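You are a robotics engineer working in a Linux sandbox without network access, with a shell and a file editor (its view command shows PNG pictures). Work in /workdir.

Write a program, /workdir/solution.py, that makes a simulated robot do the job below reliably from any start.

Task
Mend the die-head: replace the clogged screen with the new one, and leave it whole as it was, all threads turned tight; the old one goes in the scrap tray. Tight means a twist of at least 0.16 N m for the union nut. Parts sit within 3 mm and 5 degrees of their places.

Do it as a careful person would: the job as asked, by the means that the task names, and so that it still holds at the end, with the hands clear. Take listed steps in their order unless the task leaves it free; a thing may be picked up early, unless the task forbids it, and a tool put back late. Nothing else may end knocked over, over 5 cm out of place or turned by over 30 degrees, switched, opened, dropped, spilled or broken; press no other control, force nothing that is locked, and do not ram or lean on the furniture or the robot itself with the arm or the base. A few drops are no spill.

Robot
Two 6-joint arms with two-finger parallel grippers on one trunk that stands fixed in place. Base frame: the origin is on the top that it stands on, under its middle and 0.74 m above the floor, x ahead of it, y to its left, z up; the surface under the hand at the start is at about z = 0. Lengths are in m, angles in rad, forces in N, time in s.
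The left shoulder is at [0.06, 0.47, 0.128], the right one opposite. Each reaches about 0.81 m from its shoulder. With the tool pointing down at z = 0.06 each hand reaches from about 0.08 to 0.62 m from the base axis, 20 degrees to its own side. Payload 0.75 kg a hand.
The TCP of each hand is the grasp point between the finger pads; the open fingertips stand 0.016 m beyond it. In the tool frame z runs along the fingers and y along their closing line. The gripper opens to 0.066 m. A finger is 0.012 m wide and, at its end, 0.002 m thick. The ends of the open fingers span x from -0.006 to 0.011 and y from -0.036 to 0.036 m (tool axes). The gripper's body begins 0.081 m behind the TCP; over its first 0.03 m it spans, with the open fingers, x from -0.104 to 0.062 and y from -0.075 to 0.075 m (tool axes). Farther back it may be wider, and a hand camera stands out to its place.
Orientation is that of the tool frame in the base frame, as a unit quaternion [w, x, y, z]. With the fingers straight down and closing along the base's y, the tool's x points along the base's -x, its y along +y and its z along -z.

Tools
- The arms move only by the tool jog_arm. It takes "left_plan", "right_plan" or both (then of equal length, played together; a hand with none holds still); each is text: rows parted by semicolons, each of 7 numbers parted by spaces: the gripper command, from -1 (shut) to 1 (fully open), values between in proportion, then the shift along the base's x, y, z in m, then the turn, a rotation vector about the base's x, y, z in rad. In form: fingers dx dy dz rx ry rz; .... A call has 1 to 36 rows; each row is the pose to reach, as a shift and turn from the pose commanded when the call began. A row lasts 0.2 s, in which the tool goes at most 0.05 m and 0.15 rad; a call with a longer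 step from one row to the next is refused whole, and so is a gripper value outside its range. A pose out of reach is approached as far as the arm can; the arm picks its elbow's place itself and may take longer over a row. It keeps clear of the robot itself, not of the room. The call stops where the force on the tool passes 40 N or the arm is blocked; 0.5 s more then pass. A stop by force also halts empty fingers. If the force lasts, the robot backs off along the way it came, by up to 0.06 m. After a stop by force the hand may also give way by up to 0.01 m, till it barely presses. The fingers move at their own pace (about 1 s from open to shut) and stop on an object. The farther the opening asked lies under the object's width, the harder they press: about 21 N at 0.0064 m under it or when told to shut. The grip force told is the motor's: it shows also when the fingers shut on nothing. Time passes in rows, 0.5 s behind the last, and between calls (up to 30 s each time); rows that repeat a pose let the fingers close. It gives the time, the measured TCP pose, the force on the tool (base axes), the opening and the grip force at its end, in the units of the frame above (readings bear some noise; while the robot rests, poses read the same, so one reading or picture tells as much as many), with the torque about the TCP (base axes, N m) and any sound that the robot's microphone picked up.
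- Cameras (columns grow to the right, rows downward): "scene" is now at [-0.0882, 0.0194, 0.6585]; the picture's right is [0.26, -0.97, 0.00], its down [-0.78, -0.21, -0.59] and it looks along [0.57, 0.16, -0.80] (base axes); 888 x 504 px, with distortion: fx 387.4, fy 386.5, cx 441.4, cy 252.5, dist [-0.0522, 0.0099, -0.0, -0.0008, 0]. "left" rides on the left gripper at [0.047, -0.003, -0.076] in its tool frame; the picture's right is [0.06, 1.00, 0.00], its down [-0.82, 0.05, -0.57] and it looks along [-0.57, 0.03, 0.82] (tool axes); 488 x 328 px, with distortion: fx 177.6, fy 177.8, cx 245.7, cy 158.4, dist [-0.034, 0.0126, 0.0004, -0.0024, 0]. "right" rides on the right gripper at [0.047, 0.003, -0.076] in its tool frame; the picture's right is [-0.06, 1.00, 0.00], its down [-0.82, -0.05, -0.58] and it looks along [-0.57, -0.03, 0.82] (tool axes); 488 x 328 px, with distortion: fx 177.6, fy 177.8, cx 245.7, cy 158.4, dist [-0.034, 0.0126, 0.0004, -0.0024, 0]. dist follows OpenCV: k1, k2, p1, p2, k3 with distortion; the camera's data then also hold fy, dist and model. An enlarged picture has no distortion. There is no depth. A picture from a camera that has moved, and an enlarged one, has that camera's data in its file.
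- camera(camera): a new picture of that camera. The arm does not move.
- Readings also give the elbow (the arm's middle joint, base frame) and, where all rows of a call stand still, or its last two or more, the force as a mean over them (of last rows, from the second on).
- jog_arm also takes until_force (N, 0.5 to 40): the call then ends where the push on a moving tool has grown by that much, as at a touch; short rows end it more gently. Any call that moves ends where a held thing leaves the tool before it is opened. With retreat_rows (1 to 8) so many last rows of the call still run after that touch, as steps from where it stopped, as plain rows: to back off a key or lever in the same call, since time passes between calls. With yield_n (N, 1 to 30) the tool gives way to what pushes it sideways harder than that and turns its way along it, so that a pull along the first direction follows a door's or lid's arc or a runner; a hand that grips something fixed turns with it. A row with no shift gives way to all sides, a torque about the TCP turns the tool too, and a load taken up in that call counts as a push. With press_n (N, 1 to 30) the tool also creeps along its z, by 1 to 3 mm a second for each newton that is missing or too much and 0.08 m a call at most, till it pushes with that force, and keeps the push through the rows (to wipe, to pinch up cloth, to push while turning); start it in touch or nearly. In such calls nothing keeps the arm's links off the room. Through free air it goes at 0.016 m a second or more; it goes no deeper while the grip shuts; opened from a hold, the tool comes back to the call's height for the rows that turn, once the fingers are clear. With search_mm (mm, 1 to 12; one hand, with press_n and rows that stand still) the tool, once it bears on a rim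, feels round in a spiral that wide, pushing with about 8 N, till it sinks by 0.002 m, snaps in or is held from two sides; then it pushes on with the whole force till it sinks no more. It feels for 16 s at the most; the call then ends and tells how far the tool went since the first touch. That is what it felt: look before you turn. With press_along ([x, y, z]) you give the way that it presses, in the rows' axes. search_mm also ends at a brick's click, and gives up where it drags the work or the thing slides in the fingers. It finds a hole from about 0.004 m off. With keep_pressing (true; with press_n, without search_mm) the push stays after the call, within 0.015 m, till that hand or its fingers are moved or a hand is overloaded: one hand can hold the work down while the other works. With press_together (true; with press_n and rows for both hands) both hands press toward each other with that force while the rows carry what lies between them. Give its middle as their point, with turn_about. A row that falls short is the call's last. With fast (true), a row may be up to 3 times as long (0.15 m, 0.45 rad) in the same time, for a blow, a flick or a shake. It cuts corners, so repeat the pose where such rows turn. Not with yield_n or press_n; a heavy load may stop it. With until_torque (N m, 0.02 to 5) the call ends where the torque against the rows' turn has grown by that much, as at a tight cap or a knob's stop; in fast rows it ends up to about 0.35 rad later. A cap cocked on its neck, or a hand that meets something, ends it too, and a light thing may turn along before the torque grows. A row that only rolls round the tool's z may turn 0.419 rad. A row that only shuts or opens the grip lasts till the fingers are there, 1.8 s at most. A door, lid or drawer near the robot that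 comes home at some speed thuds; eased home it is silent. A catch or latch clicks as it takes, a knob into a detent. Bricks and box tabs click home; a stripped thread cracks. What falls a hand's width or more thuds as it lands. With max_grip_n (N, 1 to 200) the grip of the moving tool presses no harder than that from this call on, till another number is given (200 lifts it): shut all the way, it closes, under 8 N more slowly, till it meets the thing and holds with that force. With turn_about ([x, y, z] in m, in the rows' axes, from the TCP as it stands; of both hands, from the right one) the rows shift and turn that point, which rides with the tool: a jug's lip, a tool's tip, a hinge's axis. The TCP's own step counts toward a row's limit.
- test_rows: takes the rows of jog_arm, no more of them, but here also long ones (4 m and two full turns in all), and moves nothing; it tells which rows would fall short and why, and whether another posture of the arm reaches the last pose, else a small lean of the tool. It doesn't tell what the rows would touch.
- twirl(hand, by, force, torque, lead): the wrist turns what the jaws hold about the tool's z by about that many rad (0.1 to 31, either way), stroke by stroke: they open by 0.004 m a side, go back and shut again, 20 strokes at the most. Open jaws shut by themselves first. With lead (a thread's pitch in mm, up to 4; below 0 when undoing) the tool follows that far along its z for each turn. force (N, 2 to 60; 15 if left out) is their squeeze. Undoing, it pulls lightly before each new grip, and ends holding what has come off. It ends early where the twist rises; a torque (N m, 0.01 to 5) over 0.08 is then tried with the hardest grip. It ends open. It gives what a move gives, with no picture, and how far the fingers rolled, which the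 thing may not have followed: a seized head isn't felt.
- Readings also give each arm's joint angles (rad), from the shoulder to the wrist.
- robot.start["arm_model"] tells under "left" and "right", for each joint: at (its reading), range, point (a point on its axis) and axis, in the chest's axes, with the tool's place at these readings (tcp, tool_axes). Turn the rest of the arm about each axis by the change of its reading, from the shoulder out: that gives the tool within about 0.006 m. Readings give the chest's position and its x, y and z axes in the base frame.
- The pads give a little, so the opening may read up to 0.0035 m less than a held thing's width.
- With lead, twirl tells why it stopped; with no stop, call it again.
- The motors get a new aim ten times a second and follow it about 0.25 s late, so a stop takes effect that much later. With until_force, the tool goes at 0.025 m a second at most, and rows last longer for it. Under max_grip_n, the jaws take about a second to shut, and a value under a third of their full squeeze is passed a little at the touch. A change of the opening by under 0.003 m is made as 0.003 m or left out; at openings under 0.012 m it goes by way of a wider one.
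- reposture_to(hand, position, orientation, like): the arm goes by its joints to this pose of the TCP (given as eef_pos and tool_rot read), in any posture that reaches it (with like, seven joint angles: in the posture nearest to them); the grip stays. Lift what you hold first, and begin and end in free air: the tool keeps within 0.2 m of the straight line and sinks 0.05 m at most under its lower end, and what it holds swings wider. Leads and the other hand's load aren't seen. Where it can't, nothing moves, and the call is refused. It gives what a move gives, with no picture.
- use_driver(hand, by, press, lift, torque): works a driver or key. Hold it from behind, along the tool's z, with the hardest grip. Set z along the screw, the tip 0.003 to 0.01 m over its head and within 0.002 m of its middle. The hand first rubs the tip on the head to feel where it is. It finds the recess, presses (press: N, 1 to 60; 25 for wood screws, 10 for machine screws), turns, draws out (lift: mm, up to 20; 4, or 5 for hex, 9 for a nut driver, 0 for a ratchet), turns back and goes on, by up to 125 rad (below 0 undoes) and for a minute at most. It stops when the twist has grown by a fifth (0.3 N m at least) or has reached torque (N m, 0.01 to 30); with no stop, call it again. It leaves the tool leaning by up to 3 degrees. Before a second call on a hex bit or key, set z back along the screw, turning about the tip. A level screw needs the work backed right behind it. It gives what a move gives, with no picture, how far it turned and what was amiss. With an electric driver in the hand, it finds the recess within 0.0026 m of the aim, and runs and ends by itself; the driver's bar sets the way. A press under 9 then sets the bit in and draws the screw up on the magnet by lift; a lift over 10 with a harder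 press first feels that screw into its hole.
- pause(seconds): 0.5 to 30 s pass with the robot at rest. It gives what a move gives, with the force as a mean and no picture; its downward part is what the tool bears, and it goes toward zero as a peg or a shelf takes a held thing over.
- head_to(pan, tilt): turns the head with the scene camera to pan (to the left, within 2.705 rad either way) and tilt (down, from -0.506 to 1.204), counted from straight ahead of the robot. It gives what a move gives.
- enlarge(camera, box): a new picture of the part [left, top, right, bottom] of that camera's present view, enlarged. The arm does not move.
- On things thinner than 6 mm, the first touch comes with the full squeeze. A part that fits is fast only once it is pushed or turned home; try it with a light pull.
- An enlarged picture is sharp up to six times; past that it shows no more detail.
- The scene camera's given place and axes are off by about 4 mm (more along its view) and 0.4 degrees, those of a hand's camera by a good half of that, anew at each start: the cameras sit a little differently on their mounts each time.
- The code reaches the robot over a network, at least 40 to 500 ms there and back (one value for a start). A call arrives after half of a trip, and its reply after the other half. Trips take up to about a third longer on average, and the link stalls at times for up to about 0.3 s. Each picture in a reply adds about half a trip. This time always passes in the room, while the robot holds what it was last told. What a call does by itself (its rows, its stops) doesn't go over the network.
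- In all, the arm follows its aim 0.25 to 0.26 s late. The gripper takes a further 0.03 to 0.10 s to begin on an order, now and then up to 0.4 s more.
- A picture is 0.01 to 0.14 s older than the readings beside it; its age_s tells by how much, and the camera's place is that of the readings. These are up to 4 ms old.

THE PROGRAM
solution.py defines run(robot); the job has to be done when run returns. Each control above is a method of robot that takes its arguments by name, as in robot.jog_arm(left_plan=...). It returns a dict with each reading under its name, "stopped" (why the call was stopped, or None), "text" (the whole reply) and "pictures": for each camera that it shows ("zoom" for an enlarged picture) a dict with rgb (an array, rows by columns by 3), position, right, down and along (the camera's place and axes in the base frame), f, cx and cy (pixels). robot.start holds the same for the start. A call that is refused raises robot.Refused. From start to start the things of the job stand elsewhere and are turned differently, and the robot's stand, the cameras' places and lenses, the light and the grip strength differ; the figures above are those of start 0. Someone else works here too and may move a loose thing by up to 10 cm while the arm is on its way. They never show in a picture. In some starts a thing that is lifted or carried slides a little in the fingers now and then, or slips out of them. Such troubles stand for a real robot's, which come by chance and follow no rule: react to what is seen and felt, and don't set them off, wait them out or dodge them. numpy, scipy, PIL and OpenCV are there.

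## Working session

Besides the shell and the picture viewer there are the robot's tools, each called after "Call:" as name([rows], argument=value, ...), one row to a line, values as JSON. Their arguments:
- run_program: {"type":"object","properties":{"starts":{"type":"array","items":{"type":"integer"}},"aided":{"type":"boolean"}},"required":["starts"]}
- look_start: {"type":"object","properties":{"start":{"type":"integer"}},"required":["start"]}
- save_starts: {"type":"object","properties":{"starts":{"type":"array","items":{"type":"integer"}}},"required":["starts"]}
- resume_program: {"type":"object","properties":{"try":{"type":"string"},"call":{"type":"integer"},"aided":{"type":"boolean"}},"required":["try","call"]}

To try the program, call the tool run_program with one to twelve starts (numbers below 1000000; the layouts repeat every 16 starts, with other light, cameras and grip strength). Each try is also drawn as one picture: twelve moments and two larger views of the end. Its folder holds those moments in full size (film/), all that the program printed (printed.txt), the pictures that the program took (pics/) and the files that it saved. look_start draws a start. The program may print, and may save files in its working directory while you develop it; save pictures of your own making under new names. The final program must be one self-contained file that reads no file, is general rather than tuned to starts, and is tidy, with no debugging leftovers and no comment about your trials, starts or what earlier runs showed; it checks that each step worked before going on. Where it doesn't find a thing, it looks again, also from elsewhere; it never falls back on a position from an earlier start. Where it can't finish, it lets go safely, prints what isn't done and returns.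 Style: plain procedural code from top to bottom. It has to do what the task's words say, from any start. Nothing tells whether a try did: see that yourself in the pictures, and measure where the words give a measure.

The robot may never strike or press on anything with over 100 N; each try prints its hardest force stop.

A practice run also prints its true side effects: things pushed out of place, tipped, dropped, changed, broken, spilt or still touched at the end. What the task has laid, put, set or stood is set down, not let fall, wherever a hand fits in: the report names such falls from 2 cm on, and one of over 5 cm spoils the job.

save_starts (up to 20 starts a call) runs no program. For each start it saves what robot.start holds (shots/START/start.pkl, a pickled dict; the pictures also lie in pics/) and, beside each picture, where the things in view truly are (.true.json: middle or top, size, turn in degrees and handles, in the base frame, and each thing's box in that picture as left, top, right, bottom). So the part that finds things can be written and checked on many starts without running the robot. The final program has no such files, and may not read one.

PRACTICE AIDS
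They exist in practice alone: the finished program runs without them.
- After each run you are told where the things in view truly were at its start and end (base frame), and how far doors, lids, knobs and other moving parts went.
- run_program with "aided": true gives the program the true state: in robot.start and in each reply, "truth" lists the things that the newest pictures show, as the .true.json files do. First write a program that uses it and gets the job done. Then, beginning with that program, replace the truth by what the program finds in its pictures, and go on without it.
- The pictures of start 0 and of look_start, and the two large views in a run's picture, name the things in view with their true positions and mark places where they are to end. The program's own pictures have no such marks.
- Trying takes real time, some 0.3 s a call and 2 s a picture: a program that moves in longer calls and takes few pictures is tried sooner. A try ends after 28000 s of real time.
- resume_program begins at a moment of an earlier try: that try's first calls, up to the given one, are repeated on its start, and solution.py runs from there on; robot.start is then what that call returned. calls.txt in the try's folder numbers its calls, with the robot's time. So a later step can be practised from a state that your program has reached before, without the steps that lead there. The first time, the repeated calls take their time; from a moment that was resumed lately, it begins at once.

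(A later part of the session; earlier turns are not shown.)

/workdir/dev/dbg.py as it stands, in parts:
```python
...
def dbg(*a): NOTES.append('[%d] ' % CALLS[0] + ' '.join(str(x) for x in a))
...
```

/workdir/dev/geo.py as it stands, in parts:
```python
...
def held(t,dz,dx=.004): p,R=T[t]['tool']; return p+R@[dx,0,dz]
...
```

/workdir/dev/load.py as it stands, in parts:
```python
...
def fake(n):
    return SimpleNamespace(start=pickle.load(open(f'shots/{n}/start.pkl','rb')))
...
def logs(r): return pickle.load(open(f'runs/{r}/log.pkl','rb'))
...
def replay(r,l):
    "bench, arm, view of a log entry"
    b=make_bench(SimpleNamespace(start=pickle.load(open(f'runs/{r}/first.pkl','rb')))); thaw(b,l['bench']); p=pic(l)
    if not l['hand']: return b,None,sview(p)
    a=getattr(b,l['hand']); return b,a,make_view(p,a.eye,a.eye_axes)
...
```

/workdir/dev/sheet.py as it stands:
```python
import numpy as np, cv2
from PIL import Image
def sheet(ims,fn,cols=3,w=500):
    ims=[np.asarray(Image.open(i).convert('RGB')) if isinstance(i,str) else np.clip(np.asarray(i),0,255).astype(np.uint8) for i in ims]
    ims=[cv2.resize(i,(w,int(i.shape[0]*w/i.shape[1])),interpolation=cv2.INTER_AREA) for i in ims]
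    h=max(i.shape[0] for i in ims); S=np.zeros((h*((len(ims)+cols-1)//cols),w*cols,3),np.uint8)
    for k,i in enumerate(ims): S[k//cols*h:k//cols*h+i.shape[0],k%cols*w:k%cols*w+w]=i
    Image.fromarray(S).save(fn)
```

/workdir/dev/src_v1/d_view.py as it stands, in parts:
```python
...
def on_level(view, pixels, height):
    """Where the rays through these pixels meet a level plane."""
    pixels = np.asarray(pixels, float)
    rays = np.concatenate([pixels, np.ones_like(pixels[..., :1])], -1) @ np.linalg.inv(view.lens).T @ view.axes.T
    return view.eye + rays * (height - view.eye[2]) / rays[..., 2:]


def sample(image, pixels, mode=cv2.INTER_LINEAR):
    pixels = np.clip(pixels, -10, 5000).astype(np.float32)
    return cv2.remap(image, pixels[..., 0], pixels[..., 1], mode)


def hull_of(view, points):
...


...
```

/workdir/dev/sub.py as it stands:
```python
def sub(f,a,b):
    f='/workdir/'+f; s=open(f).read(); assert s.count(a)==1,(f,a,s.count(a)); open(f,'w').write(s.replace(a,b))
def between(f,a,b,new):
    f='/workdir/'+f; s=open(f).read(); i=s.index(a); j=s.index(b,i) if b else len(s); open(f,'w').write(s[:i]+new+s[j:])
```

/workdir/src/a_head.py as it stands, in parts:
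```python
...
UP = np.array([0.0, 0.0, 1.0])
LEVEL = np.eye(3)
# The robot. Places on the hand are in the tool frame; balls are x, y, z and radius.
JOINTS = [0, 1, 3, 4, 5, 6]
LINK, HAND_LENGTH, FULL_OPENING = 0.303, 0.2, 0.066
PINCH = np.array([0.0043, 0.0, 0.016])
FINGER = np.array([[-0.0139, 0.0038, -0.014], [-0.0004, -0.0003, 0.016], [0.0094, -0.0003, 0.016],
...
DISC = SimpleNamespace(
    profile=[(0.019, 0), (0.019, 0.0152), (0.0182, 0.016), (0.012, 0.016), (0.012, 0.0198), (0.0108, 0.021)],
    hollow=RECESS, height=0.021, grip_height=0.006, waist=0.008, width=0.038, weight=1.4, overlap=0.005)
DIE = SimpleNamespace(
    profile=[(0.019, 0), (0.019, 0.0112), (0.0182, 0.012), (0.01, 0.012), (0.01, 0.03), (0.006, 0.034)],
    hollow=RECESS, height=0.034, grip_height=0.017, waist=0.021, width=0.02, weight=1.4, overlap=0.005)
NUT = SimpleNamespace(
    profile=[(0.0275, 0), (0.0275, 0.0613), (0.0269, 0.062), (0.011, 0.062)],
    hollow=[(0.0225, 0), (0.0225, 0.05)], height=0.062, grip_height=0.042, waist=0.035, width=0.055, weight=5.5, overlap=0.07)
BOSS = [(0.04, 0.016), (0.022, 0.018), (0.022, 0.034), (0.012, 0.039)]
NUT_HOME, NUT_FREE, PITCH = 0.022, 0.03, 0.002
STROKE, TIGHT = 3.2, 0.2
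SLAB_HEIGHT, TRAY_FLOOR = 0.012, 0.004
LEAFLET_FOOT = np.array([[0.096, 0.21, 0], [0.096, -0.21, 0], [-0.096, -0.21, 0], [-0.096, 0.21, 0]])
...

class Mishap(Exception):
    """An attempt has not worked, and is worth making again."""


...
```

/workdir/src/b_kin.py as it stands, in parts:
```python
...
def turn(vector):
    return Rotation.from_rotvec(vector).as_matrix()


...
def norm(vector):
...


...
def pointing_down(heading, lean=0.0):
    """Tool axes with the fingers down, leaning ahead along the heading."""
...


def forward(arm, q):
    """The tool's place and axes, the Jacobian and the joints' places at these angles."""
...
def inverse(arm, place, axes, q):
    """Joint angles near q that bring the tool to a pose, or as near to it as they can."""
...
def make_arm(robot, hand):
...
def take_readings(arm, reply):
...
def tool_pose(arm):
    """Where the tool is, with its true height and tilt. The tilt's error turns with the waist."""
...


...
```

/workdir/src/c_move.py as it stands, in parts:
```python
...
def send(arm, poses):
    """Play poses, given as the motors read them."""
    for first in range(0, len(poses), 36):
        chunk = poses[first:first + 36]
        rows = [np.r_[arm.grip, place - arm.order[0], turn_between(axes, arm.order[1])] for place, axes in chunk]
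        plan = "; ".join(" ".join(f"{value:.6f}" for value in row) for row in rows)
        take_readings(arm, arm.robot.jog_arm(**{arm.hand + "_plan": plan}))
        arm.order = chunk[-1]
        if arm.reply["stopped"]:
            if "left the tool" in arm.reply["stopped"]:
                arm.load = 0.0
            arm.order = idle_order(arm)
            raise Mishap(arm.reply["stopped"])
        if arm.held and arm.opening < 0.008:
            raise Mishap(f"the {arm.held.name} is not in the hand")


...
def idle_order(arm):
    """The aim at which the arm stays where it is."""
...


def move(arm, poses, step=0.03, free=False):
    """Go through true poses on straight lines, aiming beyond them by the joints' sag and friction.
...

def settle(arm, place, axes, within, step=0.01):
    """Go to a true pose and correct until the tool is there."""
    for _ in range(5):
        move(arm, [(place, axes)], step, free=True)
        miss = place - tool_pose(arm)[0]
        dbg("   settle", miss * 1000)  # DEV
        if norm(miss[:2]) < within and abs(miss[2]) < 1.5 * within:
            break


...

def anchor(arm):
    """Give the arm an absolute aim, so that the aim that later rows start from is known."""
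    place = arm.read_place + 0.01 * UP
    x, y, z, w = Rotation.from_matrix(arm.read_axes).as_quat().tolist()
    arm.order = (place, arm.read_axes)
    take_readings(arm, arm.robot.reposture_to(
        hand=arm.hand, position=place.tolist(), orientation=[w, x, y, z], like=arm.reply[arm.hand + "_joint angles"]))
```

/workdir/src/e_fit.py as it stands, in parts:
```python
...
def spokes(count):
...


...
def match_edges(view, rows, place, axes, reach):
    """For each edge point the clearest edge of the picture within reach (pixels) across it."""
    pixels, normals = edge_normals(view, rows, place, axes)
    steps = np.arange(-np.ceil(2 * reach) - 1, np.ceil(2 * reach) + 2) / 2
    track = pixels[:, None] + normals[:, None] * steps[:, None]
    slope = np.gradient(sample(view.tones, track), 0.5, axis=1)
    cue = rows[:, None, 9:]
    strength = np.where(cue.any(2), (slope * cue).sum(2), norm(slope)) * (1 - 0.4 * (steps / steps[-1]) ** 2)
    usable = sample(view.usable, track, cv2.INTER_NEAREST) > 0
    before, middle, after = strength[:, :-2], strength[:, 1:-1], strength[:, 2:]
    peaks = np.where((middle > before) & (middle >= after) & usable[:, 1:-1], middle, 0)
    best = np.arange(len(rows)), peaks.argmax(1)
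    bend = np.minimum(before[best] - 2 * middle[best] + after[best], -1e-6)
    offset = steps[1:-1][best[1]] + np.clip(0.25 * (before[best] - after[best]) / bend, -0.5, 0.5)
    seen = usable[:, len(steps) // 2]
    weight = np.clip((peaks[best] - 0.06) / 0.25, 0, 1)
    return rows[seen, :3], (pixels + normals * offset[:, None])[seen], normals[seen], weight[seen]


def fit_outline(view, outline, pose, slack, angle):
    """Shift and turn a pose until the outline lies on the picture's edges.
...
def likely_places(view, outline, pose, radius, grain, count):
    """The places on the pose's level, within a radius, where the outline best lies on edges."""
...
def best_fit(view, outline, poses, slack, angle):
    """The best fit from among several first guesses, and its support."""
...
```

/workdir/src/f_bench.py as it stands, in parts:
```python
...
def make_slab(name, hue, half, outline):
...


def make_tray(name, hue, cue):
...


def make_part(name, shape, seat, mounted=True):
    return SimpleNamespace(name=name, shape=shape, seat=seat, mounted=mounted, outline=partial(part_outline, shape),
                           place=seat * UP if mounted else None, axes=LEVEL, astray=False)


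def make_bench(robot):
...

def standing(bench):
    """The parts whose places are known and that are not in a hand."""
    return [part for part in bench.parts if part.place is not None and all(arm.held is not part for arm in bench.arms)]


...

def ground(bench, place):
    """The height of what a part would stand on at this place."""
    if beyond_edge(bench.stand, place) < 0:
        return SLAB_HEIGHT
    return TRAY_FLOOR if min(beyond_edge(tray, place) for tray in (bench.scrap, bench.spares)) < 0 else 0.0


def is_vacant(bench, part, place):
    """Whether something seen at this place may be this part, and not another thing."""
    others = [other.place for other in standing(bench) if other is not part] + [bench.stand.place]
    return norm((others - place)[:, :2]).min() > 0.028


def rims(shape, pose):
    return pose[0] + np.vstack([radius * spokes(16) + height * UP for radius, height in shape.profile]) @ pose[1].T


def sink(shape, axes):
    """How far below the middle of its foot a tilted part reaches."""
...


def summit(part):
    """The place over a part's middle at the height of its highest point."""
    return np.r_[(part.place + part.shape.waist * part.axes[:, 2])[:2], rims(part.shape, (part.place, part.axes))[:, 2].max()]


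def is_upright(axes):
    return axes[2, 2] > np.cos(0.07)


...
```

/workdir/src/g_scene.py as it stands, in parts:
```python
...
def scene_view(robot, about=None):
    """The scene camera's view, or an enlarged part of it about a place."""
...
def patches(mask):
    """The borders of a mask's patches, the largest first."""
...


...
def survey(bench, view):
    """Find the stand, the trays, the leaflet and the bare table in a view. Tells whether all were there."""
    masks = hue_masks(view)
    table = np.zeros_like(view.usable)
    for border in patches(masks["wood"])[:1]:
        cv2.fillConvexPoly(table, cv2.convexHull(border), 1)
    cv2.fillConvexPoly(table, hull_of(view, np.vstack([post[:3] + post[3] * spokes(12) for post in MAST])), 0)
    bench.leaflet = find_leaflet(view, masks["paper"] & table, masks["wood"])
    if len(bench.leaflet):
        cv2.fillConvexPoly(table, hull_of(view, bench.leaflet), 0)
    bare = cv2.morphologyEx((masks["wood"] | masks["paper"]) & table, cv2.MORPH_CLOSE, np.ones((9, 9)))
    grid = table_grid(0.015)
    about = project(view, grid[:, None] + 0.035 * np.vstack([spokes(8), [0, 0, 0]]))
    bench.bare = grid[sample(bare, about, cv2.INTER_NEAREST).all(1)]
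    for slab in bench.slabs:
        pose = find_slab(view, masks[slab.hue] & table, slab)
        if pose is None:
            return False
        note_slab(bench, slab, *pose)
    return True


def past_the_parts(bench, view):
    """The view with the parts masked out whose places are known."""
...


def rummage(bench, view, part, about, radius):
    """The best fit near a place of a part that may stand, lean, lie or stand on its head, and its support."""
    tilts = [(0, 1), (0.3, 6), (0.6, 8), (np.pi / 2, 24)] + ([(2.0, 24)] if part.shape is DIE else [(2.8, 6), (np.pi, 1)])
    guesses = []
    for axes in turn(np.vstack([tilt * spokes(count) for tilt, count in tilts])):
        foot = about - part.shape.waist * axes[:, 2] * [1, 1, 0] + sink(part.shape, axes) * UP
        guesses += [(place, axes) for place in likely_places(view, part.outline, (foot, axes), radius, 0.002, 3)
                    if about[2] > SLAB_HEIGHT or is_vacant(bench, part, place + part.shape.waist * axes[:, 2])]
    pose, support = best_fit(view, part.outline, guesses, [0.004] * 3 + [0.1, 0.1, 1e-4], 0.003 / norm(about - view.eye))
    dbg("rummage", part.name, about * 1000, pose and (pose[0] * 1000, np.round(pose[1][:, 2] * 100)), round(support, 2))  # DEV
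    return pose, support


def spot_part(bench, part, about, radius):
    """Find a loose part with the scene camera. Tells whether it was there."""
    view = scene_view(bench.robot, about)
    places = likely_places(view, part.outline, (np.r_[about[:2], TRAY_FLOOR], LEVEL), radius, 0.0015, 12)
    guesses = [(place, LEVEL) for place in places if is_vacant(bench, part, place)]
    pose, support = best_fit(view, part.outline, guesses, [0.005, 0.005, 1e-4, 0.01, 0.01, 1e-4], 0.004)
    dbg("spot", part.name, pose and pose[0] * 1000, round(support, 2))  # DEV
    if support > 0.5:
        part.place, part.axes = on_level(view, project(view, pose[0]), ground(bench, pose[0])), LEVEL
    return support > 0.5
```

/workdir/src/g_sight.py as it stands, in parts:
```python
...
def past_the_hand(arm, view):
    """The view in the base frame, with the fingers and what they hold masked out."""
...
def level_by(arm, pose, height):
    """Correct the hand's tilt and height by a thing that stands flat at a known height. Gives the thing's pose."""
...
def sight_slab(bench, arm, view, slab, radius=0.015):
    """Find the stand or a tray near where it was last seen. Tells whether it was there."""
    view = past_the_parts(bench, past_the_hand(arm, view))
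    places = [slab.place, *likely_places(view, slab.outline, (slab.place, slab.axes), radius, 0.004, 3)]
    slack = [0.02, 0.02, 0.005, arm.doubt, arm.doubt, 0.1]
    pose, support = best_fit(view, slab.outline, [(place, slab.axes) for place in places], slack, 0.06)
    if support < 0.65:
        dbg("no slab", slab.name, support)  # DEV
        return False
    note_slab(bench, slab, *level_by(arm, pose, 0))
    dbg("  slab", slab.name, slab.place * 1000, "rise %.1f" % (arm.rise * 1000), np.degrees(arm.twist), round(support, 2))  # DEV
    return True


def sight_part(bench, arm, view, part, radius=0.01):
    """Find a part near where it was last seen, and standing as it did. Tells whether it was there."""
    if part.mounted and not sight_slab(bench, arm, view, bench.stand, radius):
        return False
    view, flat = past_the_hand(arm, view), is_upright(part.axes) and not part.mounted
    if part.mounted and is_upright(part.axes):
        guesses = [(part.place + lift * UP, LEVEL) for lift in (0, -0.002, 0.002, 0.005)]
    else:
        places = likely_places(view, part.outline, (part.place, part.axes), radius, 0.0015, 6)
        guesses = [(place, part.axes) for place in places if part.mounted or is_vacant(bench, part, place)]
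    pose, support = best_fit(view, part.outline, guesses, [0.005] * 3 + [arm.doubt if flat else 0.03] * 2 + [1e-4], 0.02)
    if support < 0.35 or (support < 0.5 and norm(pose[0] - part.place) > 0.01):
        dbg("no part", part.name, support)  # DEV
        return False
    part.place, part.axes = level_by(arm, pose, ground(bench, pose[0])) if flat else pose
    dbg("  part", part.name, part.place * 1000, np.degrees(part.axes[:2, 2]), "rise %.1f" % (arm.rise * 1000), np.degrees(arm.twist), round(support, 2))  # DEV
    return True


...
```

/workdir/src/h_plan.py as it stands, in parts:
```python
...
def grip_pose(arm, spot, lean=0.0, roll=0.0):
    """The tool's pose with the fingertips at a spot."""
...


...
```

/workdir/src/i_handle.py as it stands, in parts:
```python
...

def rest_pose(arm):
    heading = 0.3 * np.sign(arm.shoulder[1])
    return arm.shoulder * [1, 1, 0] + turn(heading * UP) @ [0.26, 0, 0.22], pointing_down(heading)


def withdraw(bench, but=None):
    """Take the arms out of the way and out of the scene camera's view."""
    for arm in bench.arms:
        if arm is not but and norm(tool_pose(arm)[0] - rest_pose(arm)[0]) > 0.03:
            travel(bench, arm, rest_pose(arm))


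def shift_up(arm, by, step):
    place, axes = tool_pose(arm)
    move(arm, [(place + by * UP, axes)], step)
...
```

```bash
cd /workdir; grep -v "truth \[('die head" runs/024_start6/notes.txt | cut -c1-170 | awk -F'[][]' '$2>=299 && $2<=322' | head -30; python - <<'E'
exec(open('dev/load.py').read())
np.set_printoptions(precision=2)
for r in ('024_start6','024_start13'):
    b=make_bench(SimpleNamespace(start=pickle.load(open(f'runs/{r}/first.pkl','rb')))); n=0
    for (c,h,q,load,reach,stick,before,want,way,sag,fr,lead,free) in pickle.load(open(f'runs/{r}/moves.pkl','rb')):
        a=getattr(b,h); p,R=forward(a,want)[:2]; p2,R2=forward(a,q)[:2]
        if norm(p-p2)>.012:
            n+=1
            if n%6==1: print(r,c,'want',want,p,'got',q,p2)
E
```

```text
[299]     truth [('breaker plate', [0.286, 0.33, 0.019], -122.0, 90)]
[300] travel left [308.3 546.6 220. ] bow 0.00 hump 28 room 15
[303] rummage breaker plate [267.1 336.    4. ] (array([373.1, 294.6,  21.6]), array([ 41., -91.,  -9.])) 0.74
[304] travel left [380.1 285.2  89. ] bow 0.00 hump 35 room 15
[306] rummage breaker plate [376.4 287.3   4. ] (array([411.5, 298.3,  32.8]), array([-24.,  -4., -97.])) 0.77
[306] fallen breaker plate left worth -2 [ 60.  10. -80.] [-17.  99.   0.]
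[307] travel left [403.4 296.9  87.7] bow 0.00 hump 0 room 25
[309]    settle [148.6 -37.1   2.6]
[310]    settle [148.7 -37.2   2.7]
[311]    settle [148.8 -37.3   2.8]
[312]    settle [149.9 -35.9   2.7]
[313]    settle [149.9 -35.7   2.6]
[314]   part breaker plate [401.8 293.   32.2] [-12.3  -0.9] rise -0.4 [0.1 2.4 0. ] 0.5
[314]   aim [140.4 -40.8   1.4]
[315]    settle [140.5 -41.    1.5]
[316]    settle [140.6 -41.1   1.6]
[317]    settle [140.6 -41.2   1.7]
[318]    settle [140.7 -41.3   1.8]
[319]    settle [140.6 -41.6   1.8]
[320]   part breaker plate [394.8 290.3  33.5] [-12.1   0.3] rise -0.4 [0.1 2.4 0. ] 0.59
[320]   aim [133.7 -44.1   3.1]
[321]    settle [133.8 -44.1   3.2]
[322]    settle [133.8 -44.2   3.2]
024_start6 301 want [-0.3  -0.35  1.96  0.    1.5  -0.  ] [0.31 0.55 0.22] got [ 0.62 -0.49  2.89 -1.98  0.05  1.97] [0.27 0.33 0.06]
024_start6 312 want [ 0.71  0.05  2.29 -1.07  0.57  1.75] [0.4  0.3  0.06] got [ 0.78 -0.5   3.05 -2.63  0.41  2.73] [0.25 0.33 0.06]
024_start6 319 want [ 0.75  0.05  2.31 -1.07  0.59  1.79] [0.39 0.29 0.06] got [ 0.77 -0.5   3.06 -2.65  0.41  2.74] [0.25 0.33 0.06]
024_start6 327 want [ 0.79  0.04  2.3  -1.05  0.61  1.8 ] [0.39 0.28 0.06] got [ 0.77 -0.5   3.06 -2.65  0.41  2.74] [0.25 0.33 0.06]
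024_start6 334 want [ 0.81  0.04  2.31 -1.05  0.63  1.81] [0.38 0.28 0.06] got [ 0.77 -0.5   3.06 -2.65  0.41  2.74] [0.25 0.33 0.06]
024_start6 341 want [ 0.8   0.03  2.32 -1.05  0.62  1.81] [0.38 0.28 0.06] got [ 0.77 -0.5   3.06 -2.65  0.41  2.74] [0.25 0.33 0.06]
024_start6 452 want [ 0.59  0.19  2.23 -0.96  0.05  1.  ] [0.43 0.23 0.03] got [ 0.59  0.17  2.23 -0.95  0.04  1.  ] [0.43 0.23 0.04]
024_start6 459 want [ 0.62  0.2   2.23 -1.09  0.07  1.16] [0.43 0.22 0.03] got [ 0.61  0.17  2.22 -1.1   0.07  1.18] [0.43 0.23 0.04]
024_start6 467 want [ 0.61  0.21  2.22 -1.2   0.06  1.26] [0.43 0.23 0.03] got [ 0.6   0.17  2.23 -1.16  0.05  1.23] [0.43 0.22 0.04]
024_start6 474 want [ 0.63  0.21  2.22 -1.21  0.07  1.28] [0.43 0.22 0.03] got [ 0.61  0.18  2.22 -1.13  0.08  1.23] [0.43 0.22 0.04]
024_start6 481 want [ 0.61  0.21  2.23 -1.29  0.06  1.35] [0.43 0.23 0.03] got [ 0.61  0.18  2.22 -1.26  0.05  1.34] [0.43 0.22 0.04]
024_start13 341 want [ 1.19 -0.14  2.76 -1.03  0.84  2.48] [0.24 0.36 0.02] got [ 1.2  -0.24  2.73 -0.92  0.91  2.33] [0.24 0.36 0.04]
024_start13 348 want [ 1.19 -0.13  2.76 -1.03  0.83  2.48] [0.24 0.36 0.02] got [ 1.2  -0.26  2.73 -0.92  0.92  2.32] [0.24 0.36 0.04]
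024_start13 355 want [ 1.16 -0.13  2.76 -1.05  0.82  2.47] [0.24 0.36 0.02] got [ 1.16 -0.26  2.72 -0.93  0.91  2.31] [0.24 0.36 0.04]
024_start13 362 want [ 1.16 -0.13  2.76 -1.05  0.82  2.48] [0.24 0.36 0.02] got [ 1.17 -0.26  2.73 -0.93  0.9   2.31] [0.24 0.36 0.04]
024_start13 369 want [ 1.17 -0.13  2.76 -1.05  0.82  2.48] [0.24 0.36 0.02] got [ 1.17 -0.26  2.73 -0.93  0.91  2.31] [0.24 0.36 0.04]
024_start13 379 want [ 1.2  -0.46  2.63 -0.76  1.12  2.05] [0.24 0.36 0.1 ] got [ 1.21 -0.52  2.55 -0.72  1.21  1.98] [0.24 0.35 0.13]
```

```bash
cd /workdir; python - <<'E'
exec(open('dev/load.py').read())
np.set_printoptions(precision=3)
b=make_bench(fake(0)); a=b.left
for reach in (.2,.3,.4,.5,.6):
  out=[]
  for lean in (-.4,0,.3,.5):
    place,axes=grip_pose(a,a.shoulder*[1,1,0]+[reach,0,.01],lean)
    q=inverse(a,place,axes,np.array([0,.3,1.5,0,1.,0]))
    wrist = place - HAND_LENGTH * axes[:, 2]; span = wrist - a.shoulder; upward = np.cross(span, np.cross(UP, span))
    elbow = a.shoulder + span / 2 + upward / norm(upward) * np.sqrt(max(0, LINK ** 2 - span @ span / 4))
    f=(wrist-elbow)/LINK; s=np.cross(f,axes[:,2])@np.cross(UP,span)/norm(span[:2])
    out.append('q3 %.2f q5 %.2f est %.2f sp %.2f'%(q[2],q[4],np.arctan2(s,f@axes[:,2]),norm(span)))
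  print(reach,' | '.join(out))
print(np.array(fake(0).start['left_joint angles']))
E
cat dev/t6.py
```

```text
0.2 q3 2.31 q5 1.17 est 1.18 sp 0.30 | q3 2.57 q5 0.81 est 0.83 sp 0.23 | q3 2.78 q5 0.51 est 0.55 sp 0.17 | q3 2.92 q5 0.29 est 0.34 sp 0.12
0.3 q3 1.91 q5 1.30 est 1.31 sp 0.40 | q3 2.23 q5 0.85 est 0.87 sp 0.32 | q3 2.46 q5 0.47 est 0.49 sp 0.26 | q3 2.62 q5 0.19 est 0.21 sp 0.21
0.4 q3 1.43 q5 1.51 est 1.52 sp 0.49 | q3 1.82 q5 0.98 est 0.99 sp 0.42 | q3 2.10 q5 0.56 est 0.58 sp 0.35 | q3 2.27 q5 0.26 est 0.28 sp 0.31
0.5 q3 0.60 q5 1.90 est 1.90 sp 0.59 | q3 1.31 q5 1.20 est 1.20 sp 0.51 | q3 1.67 q5 0.73 est 0.74 sp 0.45 | q3 1.86 q5 0.41 est 0.42 sp 0.41
0.6 q3 0.53 q5 1.90 est 2.09 sp 0.69 | q3 0.03 q5 1.83 est 1.73 sp 0.61 | q3 1.08 q5 0.99 est 0.99 sp 0.55 | q3 1.36 q5 0.63 est 0.63 sp 0.51
[-1.068 -0.265  0.     1.614 -0.002  1.813 -1.066]
exec(open('dev/load.py').read())
S=surveys(); ims=[]
for n,o in S.items():
    b=make_bench(fake(n)); v=sview(o['scene']); survey(b,v); b.new.place=np.r_[o['truth']['new screen']['centre'][:2],.004]; b.nut.place[2]=.03
    t0=time.time(); out=[]; im=np.clip(v.rgb,0,255).astype(np.uint8).copy()
    try:
      for p,f in ((b.new,parking_spots),(b.nut,parking_spots),(b.die,parking_spots),(b.plate,parking_spots),(b.old,scrap_spots),(b.new,seat_spots),(b.plate,seat_spots),(b.die,seat_spots),(b.nut,seat_spots)):
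        for k in range(3):
            w=choose_way(b,p,f(b,p)); p.place=w.spot.copy(); p.mounted=f is seat_spots
            out.append('%s:%s%.0f/%.0f/%.0f'%(p.name[0],w.arm.hand[0].upper(),w.ease*1e3,w.lean*10,w.roll*10))
            cv2.putText(im,p.name[0],tuple((project(v,w.spot)+[-4,4]).astype(int).tolist()),0,.5,(0,0,255),1)
            if w.direct: break
    except Trouble as e: out.append(str(e))
    print(n,'%.0fs'%(time.time()-t0),' '.join(out)); ims.append(im[:430,50:650])
sheet(ims[:16],'my/a.png',4,380)
```

```bash
cd /workdir; cp -r src dev/src_v2; python - <<'E'
exec(open('dev/sub.py').read())
# ---- head
sub('src/a_head.py',"JOINTS = [0, 1, 3, 4, 5, 6]\n","JOINTS = [0, 1, 3, 4, 5, 6]\nREST_POSTURE = [0.0, -0.35, 0.0, 1.96, 0.0, 1.5, 0.0]\n")
sub('src/a_head.py',"SLAB_HEIGHT, TRAY_FLOOR = 0.012, 0.004","SLAB_HEIGHT, TRAY_FLOOR, TRAY_WALL = 0.012, 0.004, 0.004")
# ---- moving
between('src/c_move.py','def anchor',None,'''def rest_pose(arm):
    heading = 0.3 * np.sign(arm.shoulder[1])
    return arm.shoulder * [1, 1, 0] + turn(heading * UP) @ [0.26, 0, 0.22], pointing_down(heading)


def anchor(arm):
    """Aim the arm at its rest pose outright, so that the aim that later rows start from is known."""
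    place, axes = rest_pose(arm)
    x, y, z, w = Rotation.from_matrix(axes).as_quat().tolist()
    take_readings(arm, arm.robot.reposture_to(hand=arm.hand, position=place.tolist(), orientation=[w, x, y, z], like=REST_POSTURE))
    arm.order = idle_order(arm) if arm.reply["stopped"] else (place, axes)


''')
sub('src/c_move.py','''        if arm.reply["stopped"]:
            if "left the tool" in arm.reply["stopped"]:
                arm.load = 0.0
            arm.order = idle_order(arm)
            raise Mishap(arm.reply["stopped"])
        if arm.held and arm.opening < 0.008:
            raise Mishap(f"the {arm.held.name} is not in the hand")
''','''        stopped = arm.reply["stopped"] or ""
        lost = arm.held and (arm.opening < 0.008 or "left the tool" in stopped)
        if lost:
            arm.load = 0.0
        if stopped:
            arm.order = idle_order(arm)
        if stopped or lost:
            raise Mishap(f"the {arm.held.name} has slipped from the hand" if lost else stopped)
''')
sub('src/c_move.py',"def settle(arm, place, axes, within, step=0.01):","def settle(arm, place, axes, within):")
sub('src/c_move.py',"move(arm, [(place, axes)], step, free=True)","move(arm, [(place, axes)], 0.005, free=True)")
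# ---- fitting
sub('src/e_fit.py','''    slope = np.gradient(sample(view.tones, track), 0.5, axis=1)
''','''    slope = np.gradient(sample(view.tones, track), 0.5, axis=1)
    along = normals[:, None, ::-1] * [1, -1]
    askew = norm(sample(view.tones, track + along) - sample(view.tones, track - along)) > 0.8 * norm(slope) + 0.15
''')
sub('src/e_fit.py',"& usable[:, 1:-1], middle, 0)","& (usable & ~askew)[:, 1:-1], middle, 0)")
E
cat > dev/t11.py <<'E'
# replay part sightings with current code: supports
exec(open('dev/load.py').read())
D={}
for r in sys.argv[1:]:
  for l in logs(r):
    if not l['hand'] or not l['bench'] or l['call']%3: continue
    b,a,v=replay(r,l)
    if a.held:
        pose,s=best_fit(v,a.held.outline,[a.hold],[.005]*3+[.06,.06,1e-4],.025); D.setdefault('held '+a.held.name,[]).append(s)
    w=past_the_hand(a,v)
    if norm((tool_pose(a)[0]-b.stand.place)[:2])<.02:
        pose,s=best_fit(past_the_parts(b,w),b.stand.outline,[(b.stand.place,b.stand.axes)],[.02,.02,.005,a.doubt,a.doubt,.1],.06); D.setdefault('stand',[]).append(s)
    if a.held: continue
    for p in standing(b):
        d=(summit(p)-tool_pose(a)[0])@tool_pose(a)[1]
        if norm(d[:2])>.03 or not -.01<d[2]<.08: continue
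        if p.mounted and any(o.mounted for o in b.parts[b.parts.index(p)+1:]): continue
        pose,s=best_fit(w,p.outline,[(q,p.axes) for q in likely_places(w,p.outline,(p.place,p.axes),.01,.0015,2)],[.004]*3+[.03,.03,1e-4],.02)
        D.setdefault(p.name,[]).append(s)
np.set_printoptions(precision=2)
for n,x in D.items(): print(n,len(x),np.percentile(x,[0,10,25,50,90]))
E
python dev/t11.py 021_start2 022_start0 022_start3 022_start4 022_start5 & (mkdir -p /tmp/o; cd /tmp/o; rm -rf src; cp -r /workdir/dev/src_v2 src; ln -sfn /workdir/dev dev; ln -sfn /workdir/runs runs; ln -sfn /workdir/shots shots; python dev/t11.py 021_start2 022_start0 022_start3 022_start4 022_start5 > out.txt); wait; echo OLD; cat /tmp/o/out.txt
```

```text
OLDTraceback (most recent call last):
  File "/workdir/dev/t11.py", line 11, in <module>
    if norm((tool_pose(a)[0]-b.stand.place)[:2])<.02:
             ~~~~~~~~~~~~~~~^~~~~~~~~~~~~~
TypeError: unsupported operand type(s) for -: 'float' and 'NoneType'
Traceback (most recent call last):
  File "/tmp/o/dev/t11.py", line 11, in <module>
    if norm((tool_pose(a)[0]-b.stand.place)[:2])<.02:
             ~~~~~~~~~~~~~~~^~~~~~~~~~~~~~
TypeError: unsupported operand type(s) for -: 'float' and 'NoneType'
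```

```bash
cd /workdir; sed -i "s/l\['call'\]%3: continue/l['call']%3 or l['call']<12: continue/" dev/t11.py; python dev/t11.py 021_start2 022_start0 022_start3 022_start4 022_start5 & (cd /tmp/o; python dev/t11.py 021_start2 022_start0 022_start3 022_start4 022_start5 > out.txt); wait; echo OLD; cat /tmp/o/out.txt
```

```text
new screen 25 [0.65 0.67 0.71 0.75 0.78]
held new screen 18 [0.68 0.69 0.69 0.73 0.79]
stand 177 [0.85 0.93 0.96 0.98 1.  ]
union nut 92 [0.62 0.71 0.72 0.74 0.81]
held union nut 29 [0.76 0.77 0.79 0.81 0.85]
strand die 15 [0.72 0.75 0.78 0.8  0.87]
held strand die 17 [0.28 0.68 0.7  0.73 0.76]
breaker plate 17 [0.62 0.67 0.77 0.79 0.83]
held breaker plate 16 [0.73 0.78 0.79 0.81 0.84]
clogged screen 10 [0.61 0.73 0.79 0.8  0.87]
held clogged screen 7 [0.71 0.71 0.72 0.74 0.81]
OLD
new screen 25 [0.49 0.62 0.71 0.75 0.81]
held new screen 18 [0.7  0.72 0.73 0.75 0.81]
stand 177 [0.86 0.93 0.96 0.98 1.  ]
union nut 92 [0.66 0.73 0.75 0.78 0.83]
held union nut 29 [0.8  0.8  0.81 0.83 0.86]
strand die 15 [0.8  0.8  0.82 0.86 0.9 ]
held strand die 17 [0.35 0.74 0.78 0.79 0.82]
breaker plate 17 [0.66 0.71 0.79 0.8  0.84]
held breaker plate 16 [0.57 0.79 0.83 0.83 0.86]
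clogged screen 10 [0.61 0.73 0.81 0.82 0.87]
held clogged screen 7 [0.75 0.75 0.76 0.79 0.84]
```

```bash
cd /workdir; python - <<'E'
exec(open('dev/sub.py').read())
# ---- bench
between('src/f_bench.py','def make_part','def standing','''def make_part(name, shape, seat, tint):
    return SimpleNamespace(name=name, shape=shape, seat=seat, tint=tint, outline=partial(part_outline, shape),
                           place=seat * UP, axes=LEVEL, mounted=True, astray=False)


def make_bench(robot):
    bench = SimpleNamespace(
        robot=robot, left=make_arm(robot, "left"), right=make_arm(robot, "right"),
        stand=make_slab("die-head", "teal", (0.075, 0.065), stand_outline),
        scrap=make_tray("scrap tray", "red", (-0.3, 0.9, 0.1)),
        spares=make_tray("spares tray", "green", (0.9, -0.2, 0)),
        old=make_part("clogged screen", DISC, 0.034, BURNT),
        new=make_part("new screen", DISC, 0.034, COPPER),
        plate=make_part("breaker plate", DISC, 0.05, STEEL),
        die=make_part("strand die", DIE, 0.066, COPPER),
        nut=make_part("union nut", NUT, NUT_FREE, BURNT),
        gaze=None, first_view=None, table=None, bare=None, leaflet=np.zeros((0, 3)), current=None, running_twists=[])
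    bench.nut.place = NUT_HOME * UP
    bench.new.place, bench.new.mounted = None, False
    bench.arms = [bench.left, bench.right]
    bench.slabs = [bench.stand, bench.scrap, bench.spares]
    bench.parts = [bench.old, bench.new, bench.plate, bench.die, bench.nut]
    return bench


''')
sub('src/a_head.py','''

class Mishap''','''
# Tints of the parts, as the logarithms of red over blue and of their brightness in the picture.
COPPER, STEEL, BURNT = (1.05, -0.55), (0.0, -0.25), (0.05, -1.15)


class Mishap''')
sub('src/f_bench.py','''def ground(bench, place):''','''def inland(bench, places):
    """How far places lie within the table's edge."""
    return np.array([cv2.pointPolygonTest(bench.table, (x, y), True) for x, y, _ in places])


def ground(bench, place):''')
between('src/f_bench.py','def summit','def is_upright','''def waist_of(shape, pose):
    return pose[0] + shape.waist * pose[1][:, 2]


def summit(part):
    """The place over a part's middle at the height of its highest point."""
    pose = part.place, part.axes
    return np.r_[waist_of(part.shape, pose)[:2], rims(part.shape, pose)[:, 2].max()]


''')
# ---- scene
sub('src/g_scene.py','''        cv2.fillConvexPoly(table, cv2.convexHull(border), 1)
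''','''        cv2.fillConvexPoly(table, cv2.convexHull(border), 1)
        bench.table = on_level(view, cv2.convexHull(border)[:, 0], 0)[:, :2].astype(np.float32)
''')
between('src/g_scene.py','def rummage','def spot_part','''def changes(bench):
    """The places on the table that look otherwise than at first, and where no part is known to be."""
    bench.robot.head_to(**bench.gaze)
    view, first = past_the_parts(bench, scene_view(bench.robot)), bench.first_view
    swing = view.lens @ view.axes.T @ first.axes @ np.linalg.inv(first.lens)
    before = cv2.warpPerspective(first.tones, swing, view.usable.shape[::-1], borderMode=cv2.BORDER_REPLICATE)
    before *= np.median(view.tones / before, axis=(0, 1))
    changed = (norm(view.tones - before) > 1.0).astype(np.uint8) & view.usable
    borders = patches(cv2.morphologyEx(changed, cv2.MORPH_CLOSE, np.ones((3, 3))))
    places = [on_level(view, border.mean(0), SLAB_HEIGHT) for border in borders if cv2.contourArea(border) > 25]
    dbg("changes", np.array(places) * 1000, [cv2.contourArea(b) for b in borders])  # DEV
    return [place for place, depth in zip(places, inland(bench, places)) if depth > -0.01]


''')
sub('src/g_sight.py','''def sight_part(''','''def has_tint(view, part, pose):
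    """Whether what is seen at a pose is tinted as this part is, or nearly."""
    cover = cv2.fillConvexPoly(np.zeros_like(view.usable), hull_of(view, rims(part.shape, pose)), 1) & view.usable
    if not cover.any():
        return False
    red, green, blue = np.log(view.rgb[cover > 0] + 8).T
    tint = np.array([np.median(red - blue), np.median(green) - np.log(np.percentile(view.rgb[view.usable > 0].max(1), 75) + 8)])
    return norm(tint - part.tint) < norm(tint - [COPPER, STEEL, BURNT]).min() + 0.3


def may_be(bench, view, part, pose):
    """Whether something seen at this pose may be this part, and not another thing."""
    return is_vacant(bench, part, waist_of(part.shape, pose)) and has_tint(view, part, pose)


def rummage(bench, view, part, about, radius):
    """The best fit near a place of a part that may stand, lean, lie or stand on its head, and its support."""
    tilts = [(0, 1), (0.3, 6), (0.6, 8), (np.pi / 2, 24)] + ([(2.0, 24)] if part.shape is DIE else [(2.8, 6), (np.pi, 1)])
    guesses = []
    for axes in turn(np.vstack([tilt * spokes(count) for tilt, count in tilts])):
        foot = about - part.shape.waist * axes[:, 2] * [1, 1, 0] + sink(part.shape, axes) * UP
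        guesses += [(place, axes) for place in likely_places(view, part.outline, (foot, axes), radius, 0.002, 3)]
    fits = [fit_outline(view, part.outline, guess, [0.003] * 3 + [0.08, 0.08, 1e-4], 0.022) for guess in guesses]
    fits.sort(key=lambda fit: -fit[1])
    pose, support = next((fit for fit in fits if may_be(bench, view, part, fit[0])), (None, 0.0))
    dbg("rummage", part.name, about * 1000, pose and (pose[0] * 1000, np.round(pose[1][:, 2] * 100)), round(support, 2))  # DEV
    return pose, support


def note_part(bench, arm, part, pose):
    """Note where a part is. One that rests on the table shows how high the hand truly is, and upright how it is tilted."""
    lowest = min(rims(part.shape, pose), key=lambda point: point[2])
    float_height = lowest[2] - ground(bench, pose[0] if is_upright(part.axes) else lowest)
    if part.mounted or abs(float_height) > 0.01 + 0.1 * arm.doubt:
        part.place, part.axes = pose
    elif is_upright(part.axes):
        part.place, part.axes = level_by(arm, pose, ground(bench, pose[0]))
    else:
        arm.rise -= float_height
        part.place, part.axes = pose[0] - float_height * UP, pose[1]


def sight_part(''')
sub('src/g_sight.py','''        guesses = [(place, part.axes) for place in places if part.mounted or is_vacant(bench, part, place)]
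''','''        guesses = [(place, part.axes) for place in places if radius < 0.02 or may_be(bench, view, part, (place, part.axes))]
''')
sub('src/g_sight.py','''    part.place, part.axes = level_by(arm, pose, ground(bench, pose[0])) if flat else pose
''','''    note_part(bench, arm, part, pose)
''')
between('src/f_bench.py','def is_vacant','def rims','''def is_vacant(bench, part, place):
    """Whether the middle of a part can be at this place, for the stand's boss and the other parts."""
    tops = [summit(other) for other in standing(bench) if other is not part and not other.astray]
    apart = place - np.array(tops + [bench.stand.place + BOSS[-1][1] * UP])
    return ((norm(apart[:, :2]) > 0.028) | (apart[:, 2] > -part.shape.overlap)).all()


''')
sub('src/g_scene.py',"if is_vacant(bench, part, place)]","]")
sub('src/g_scene.py',"for place in places ]","for place in places]")
E
grep -n "is_vacant" src/*.py
```

```text
src/f_bench.py:66:def is_vacant(bench, part, place):
src/g_sight.py:72:    return is_vacant(bench, part, waist_of(part.shape, pose)) and has_tint(view, part, pose)
```

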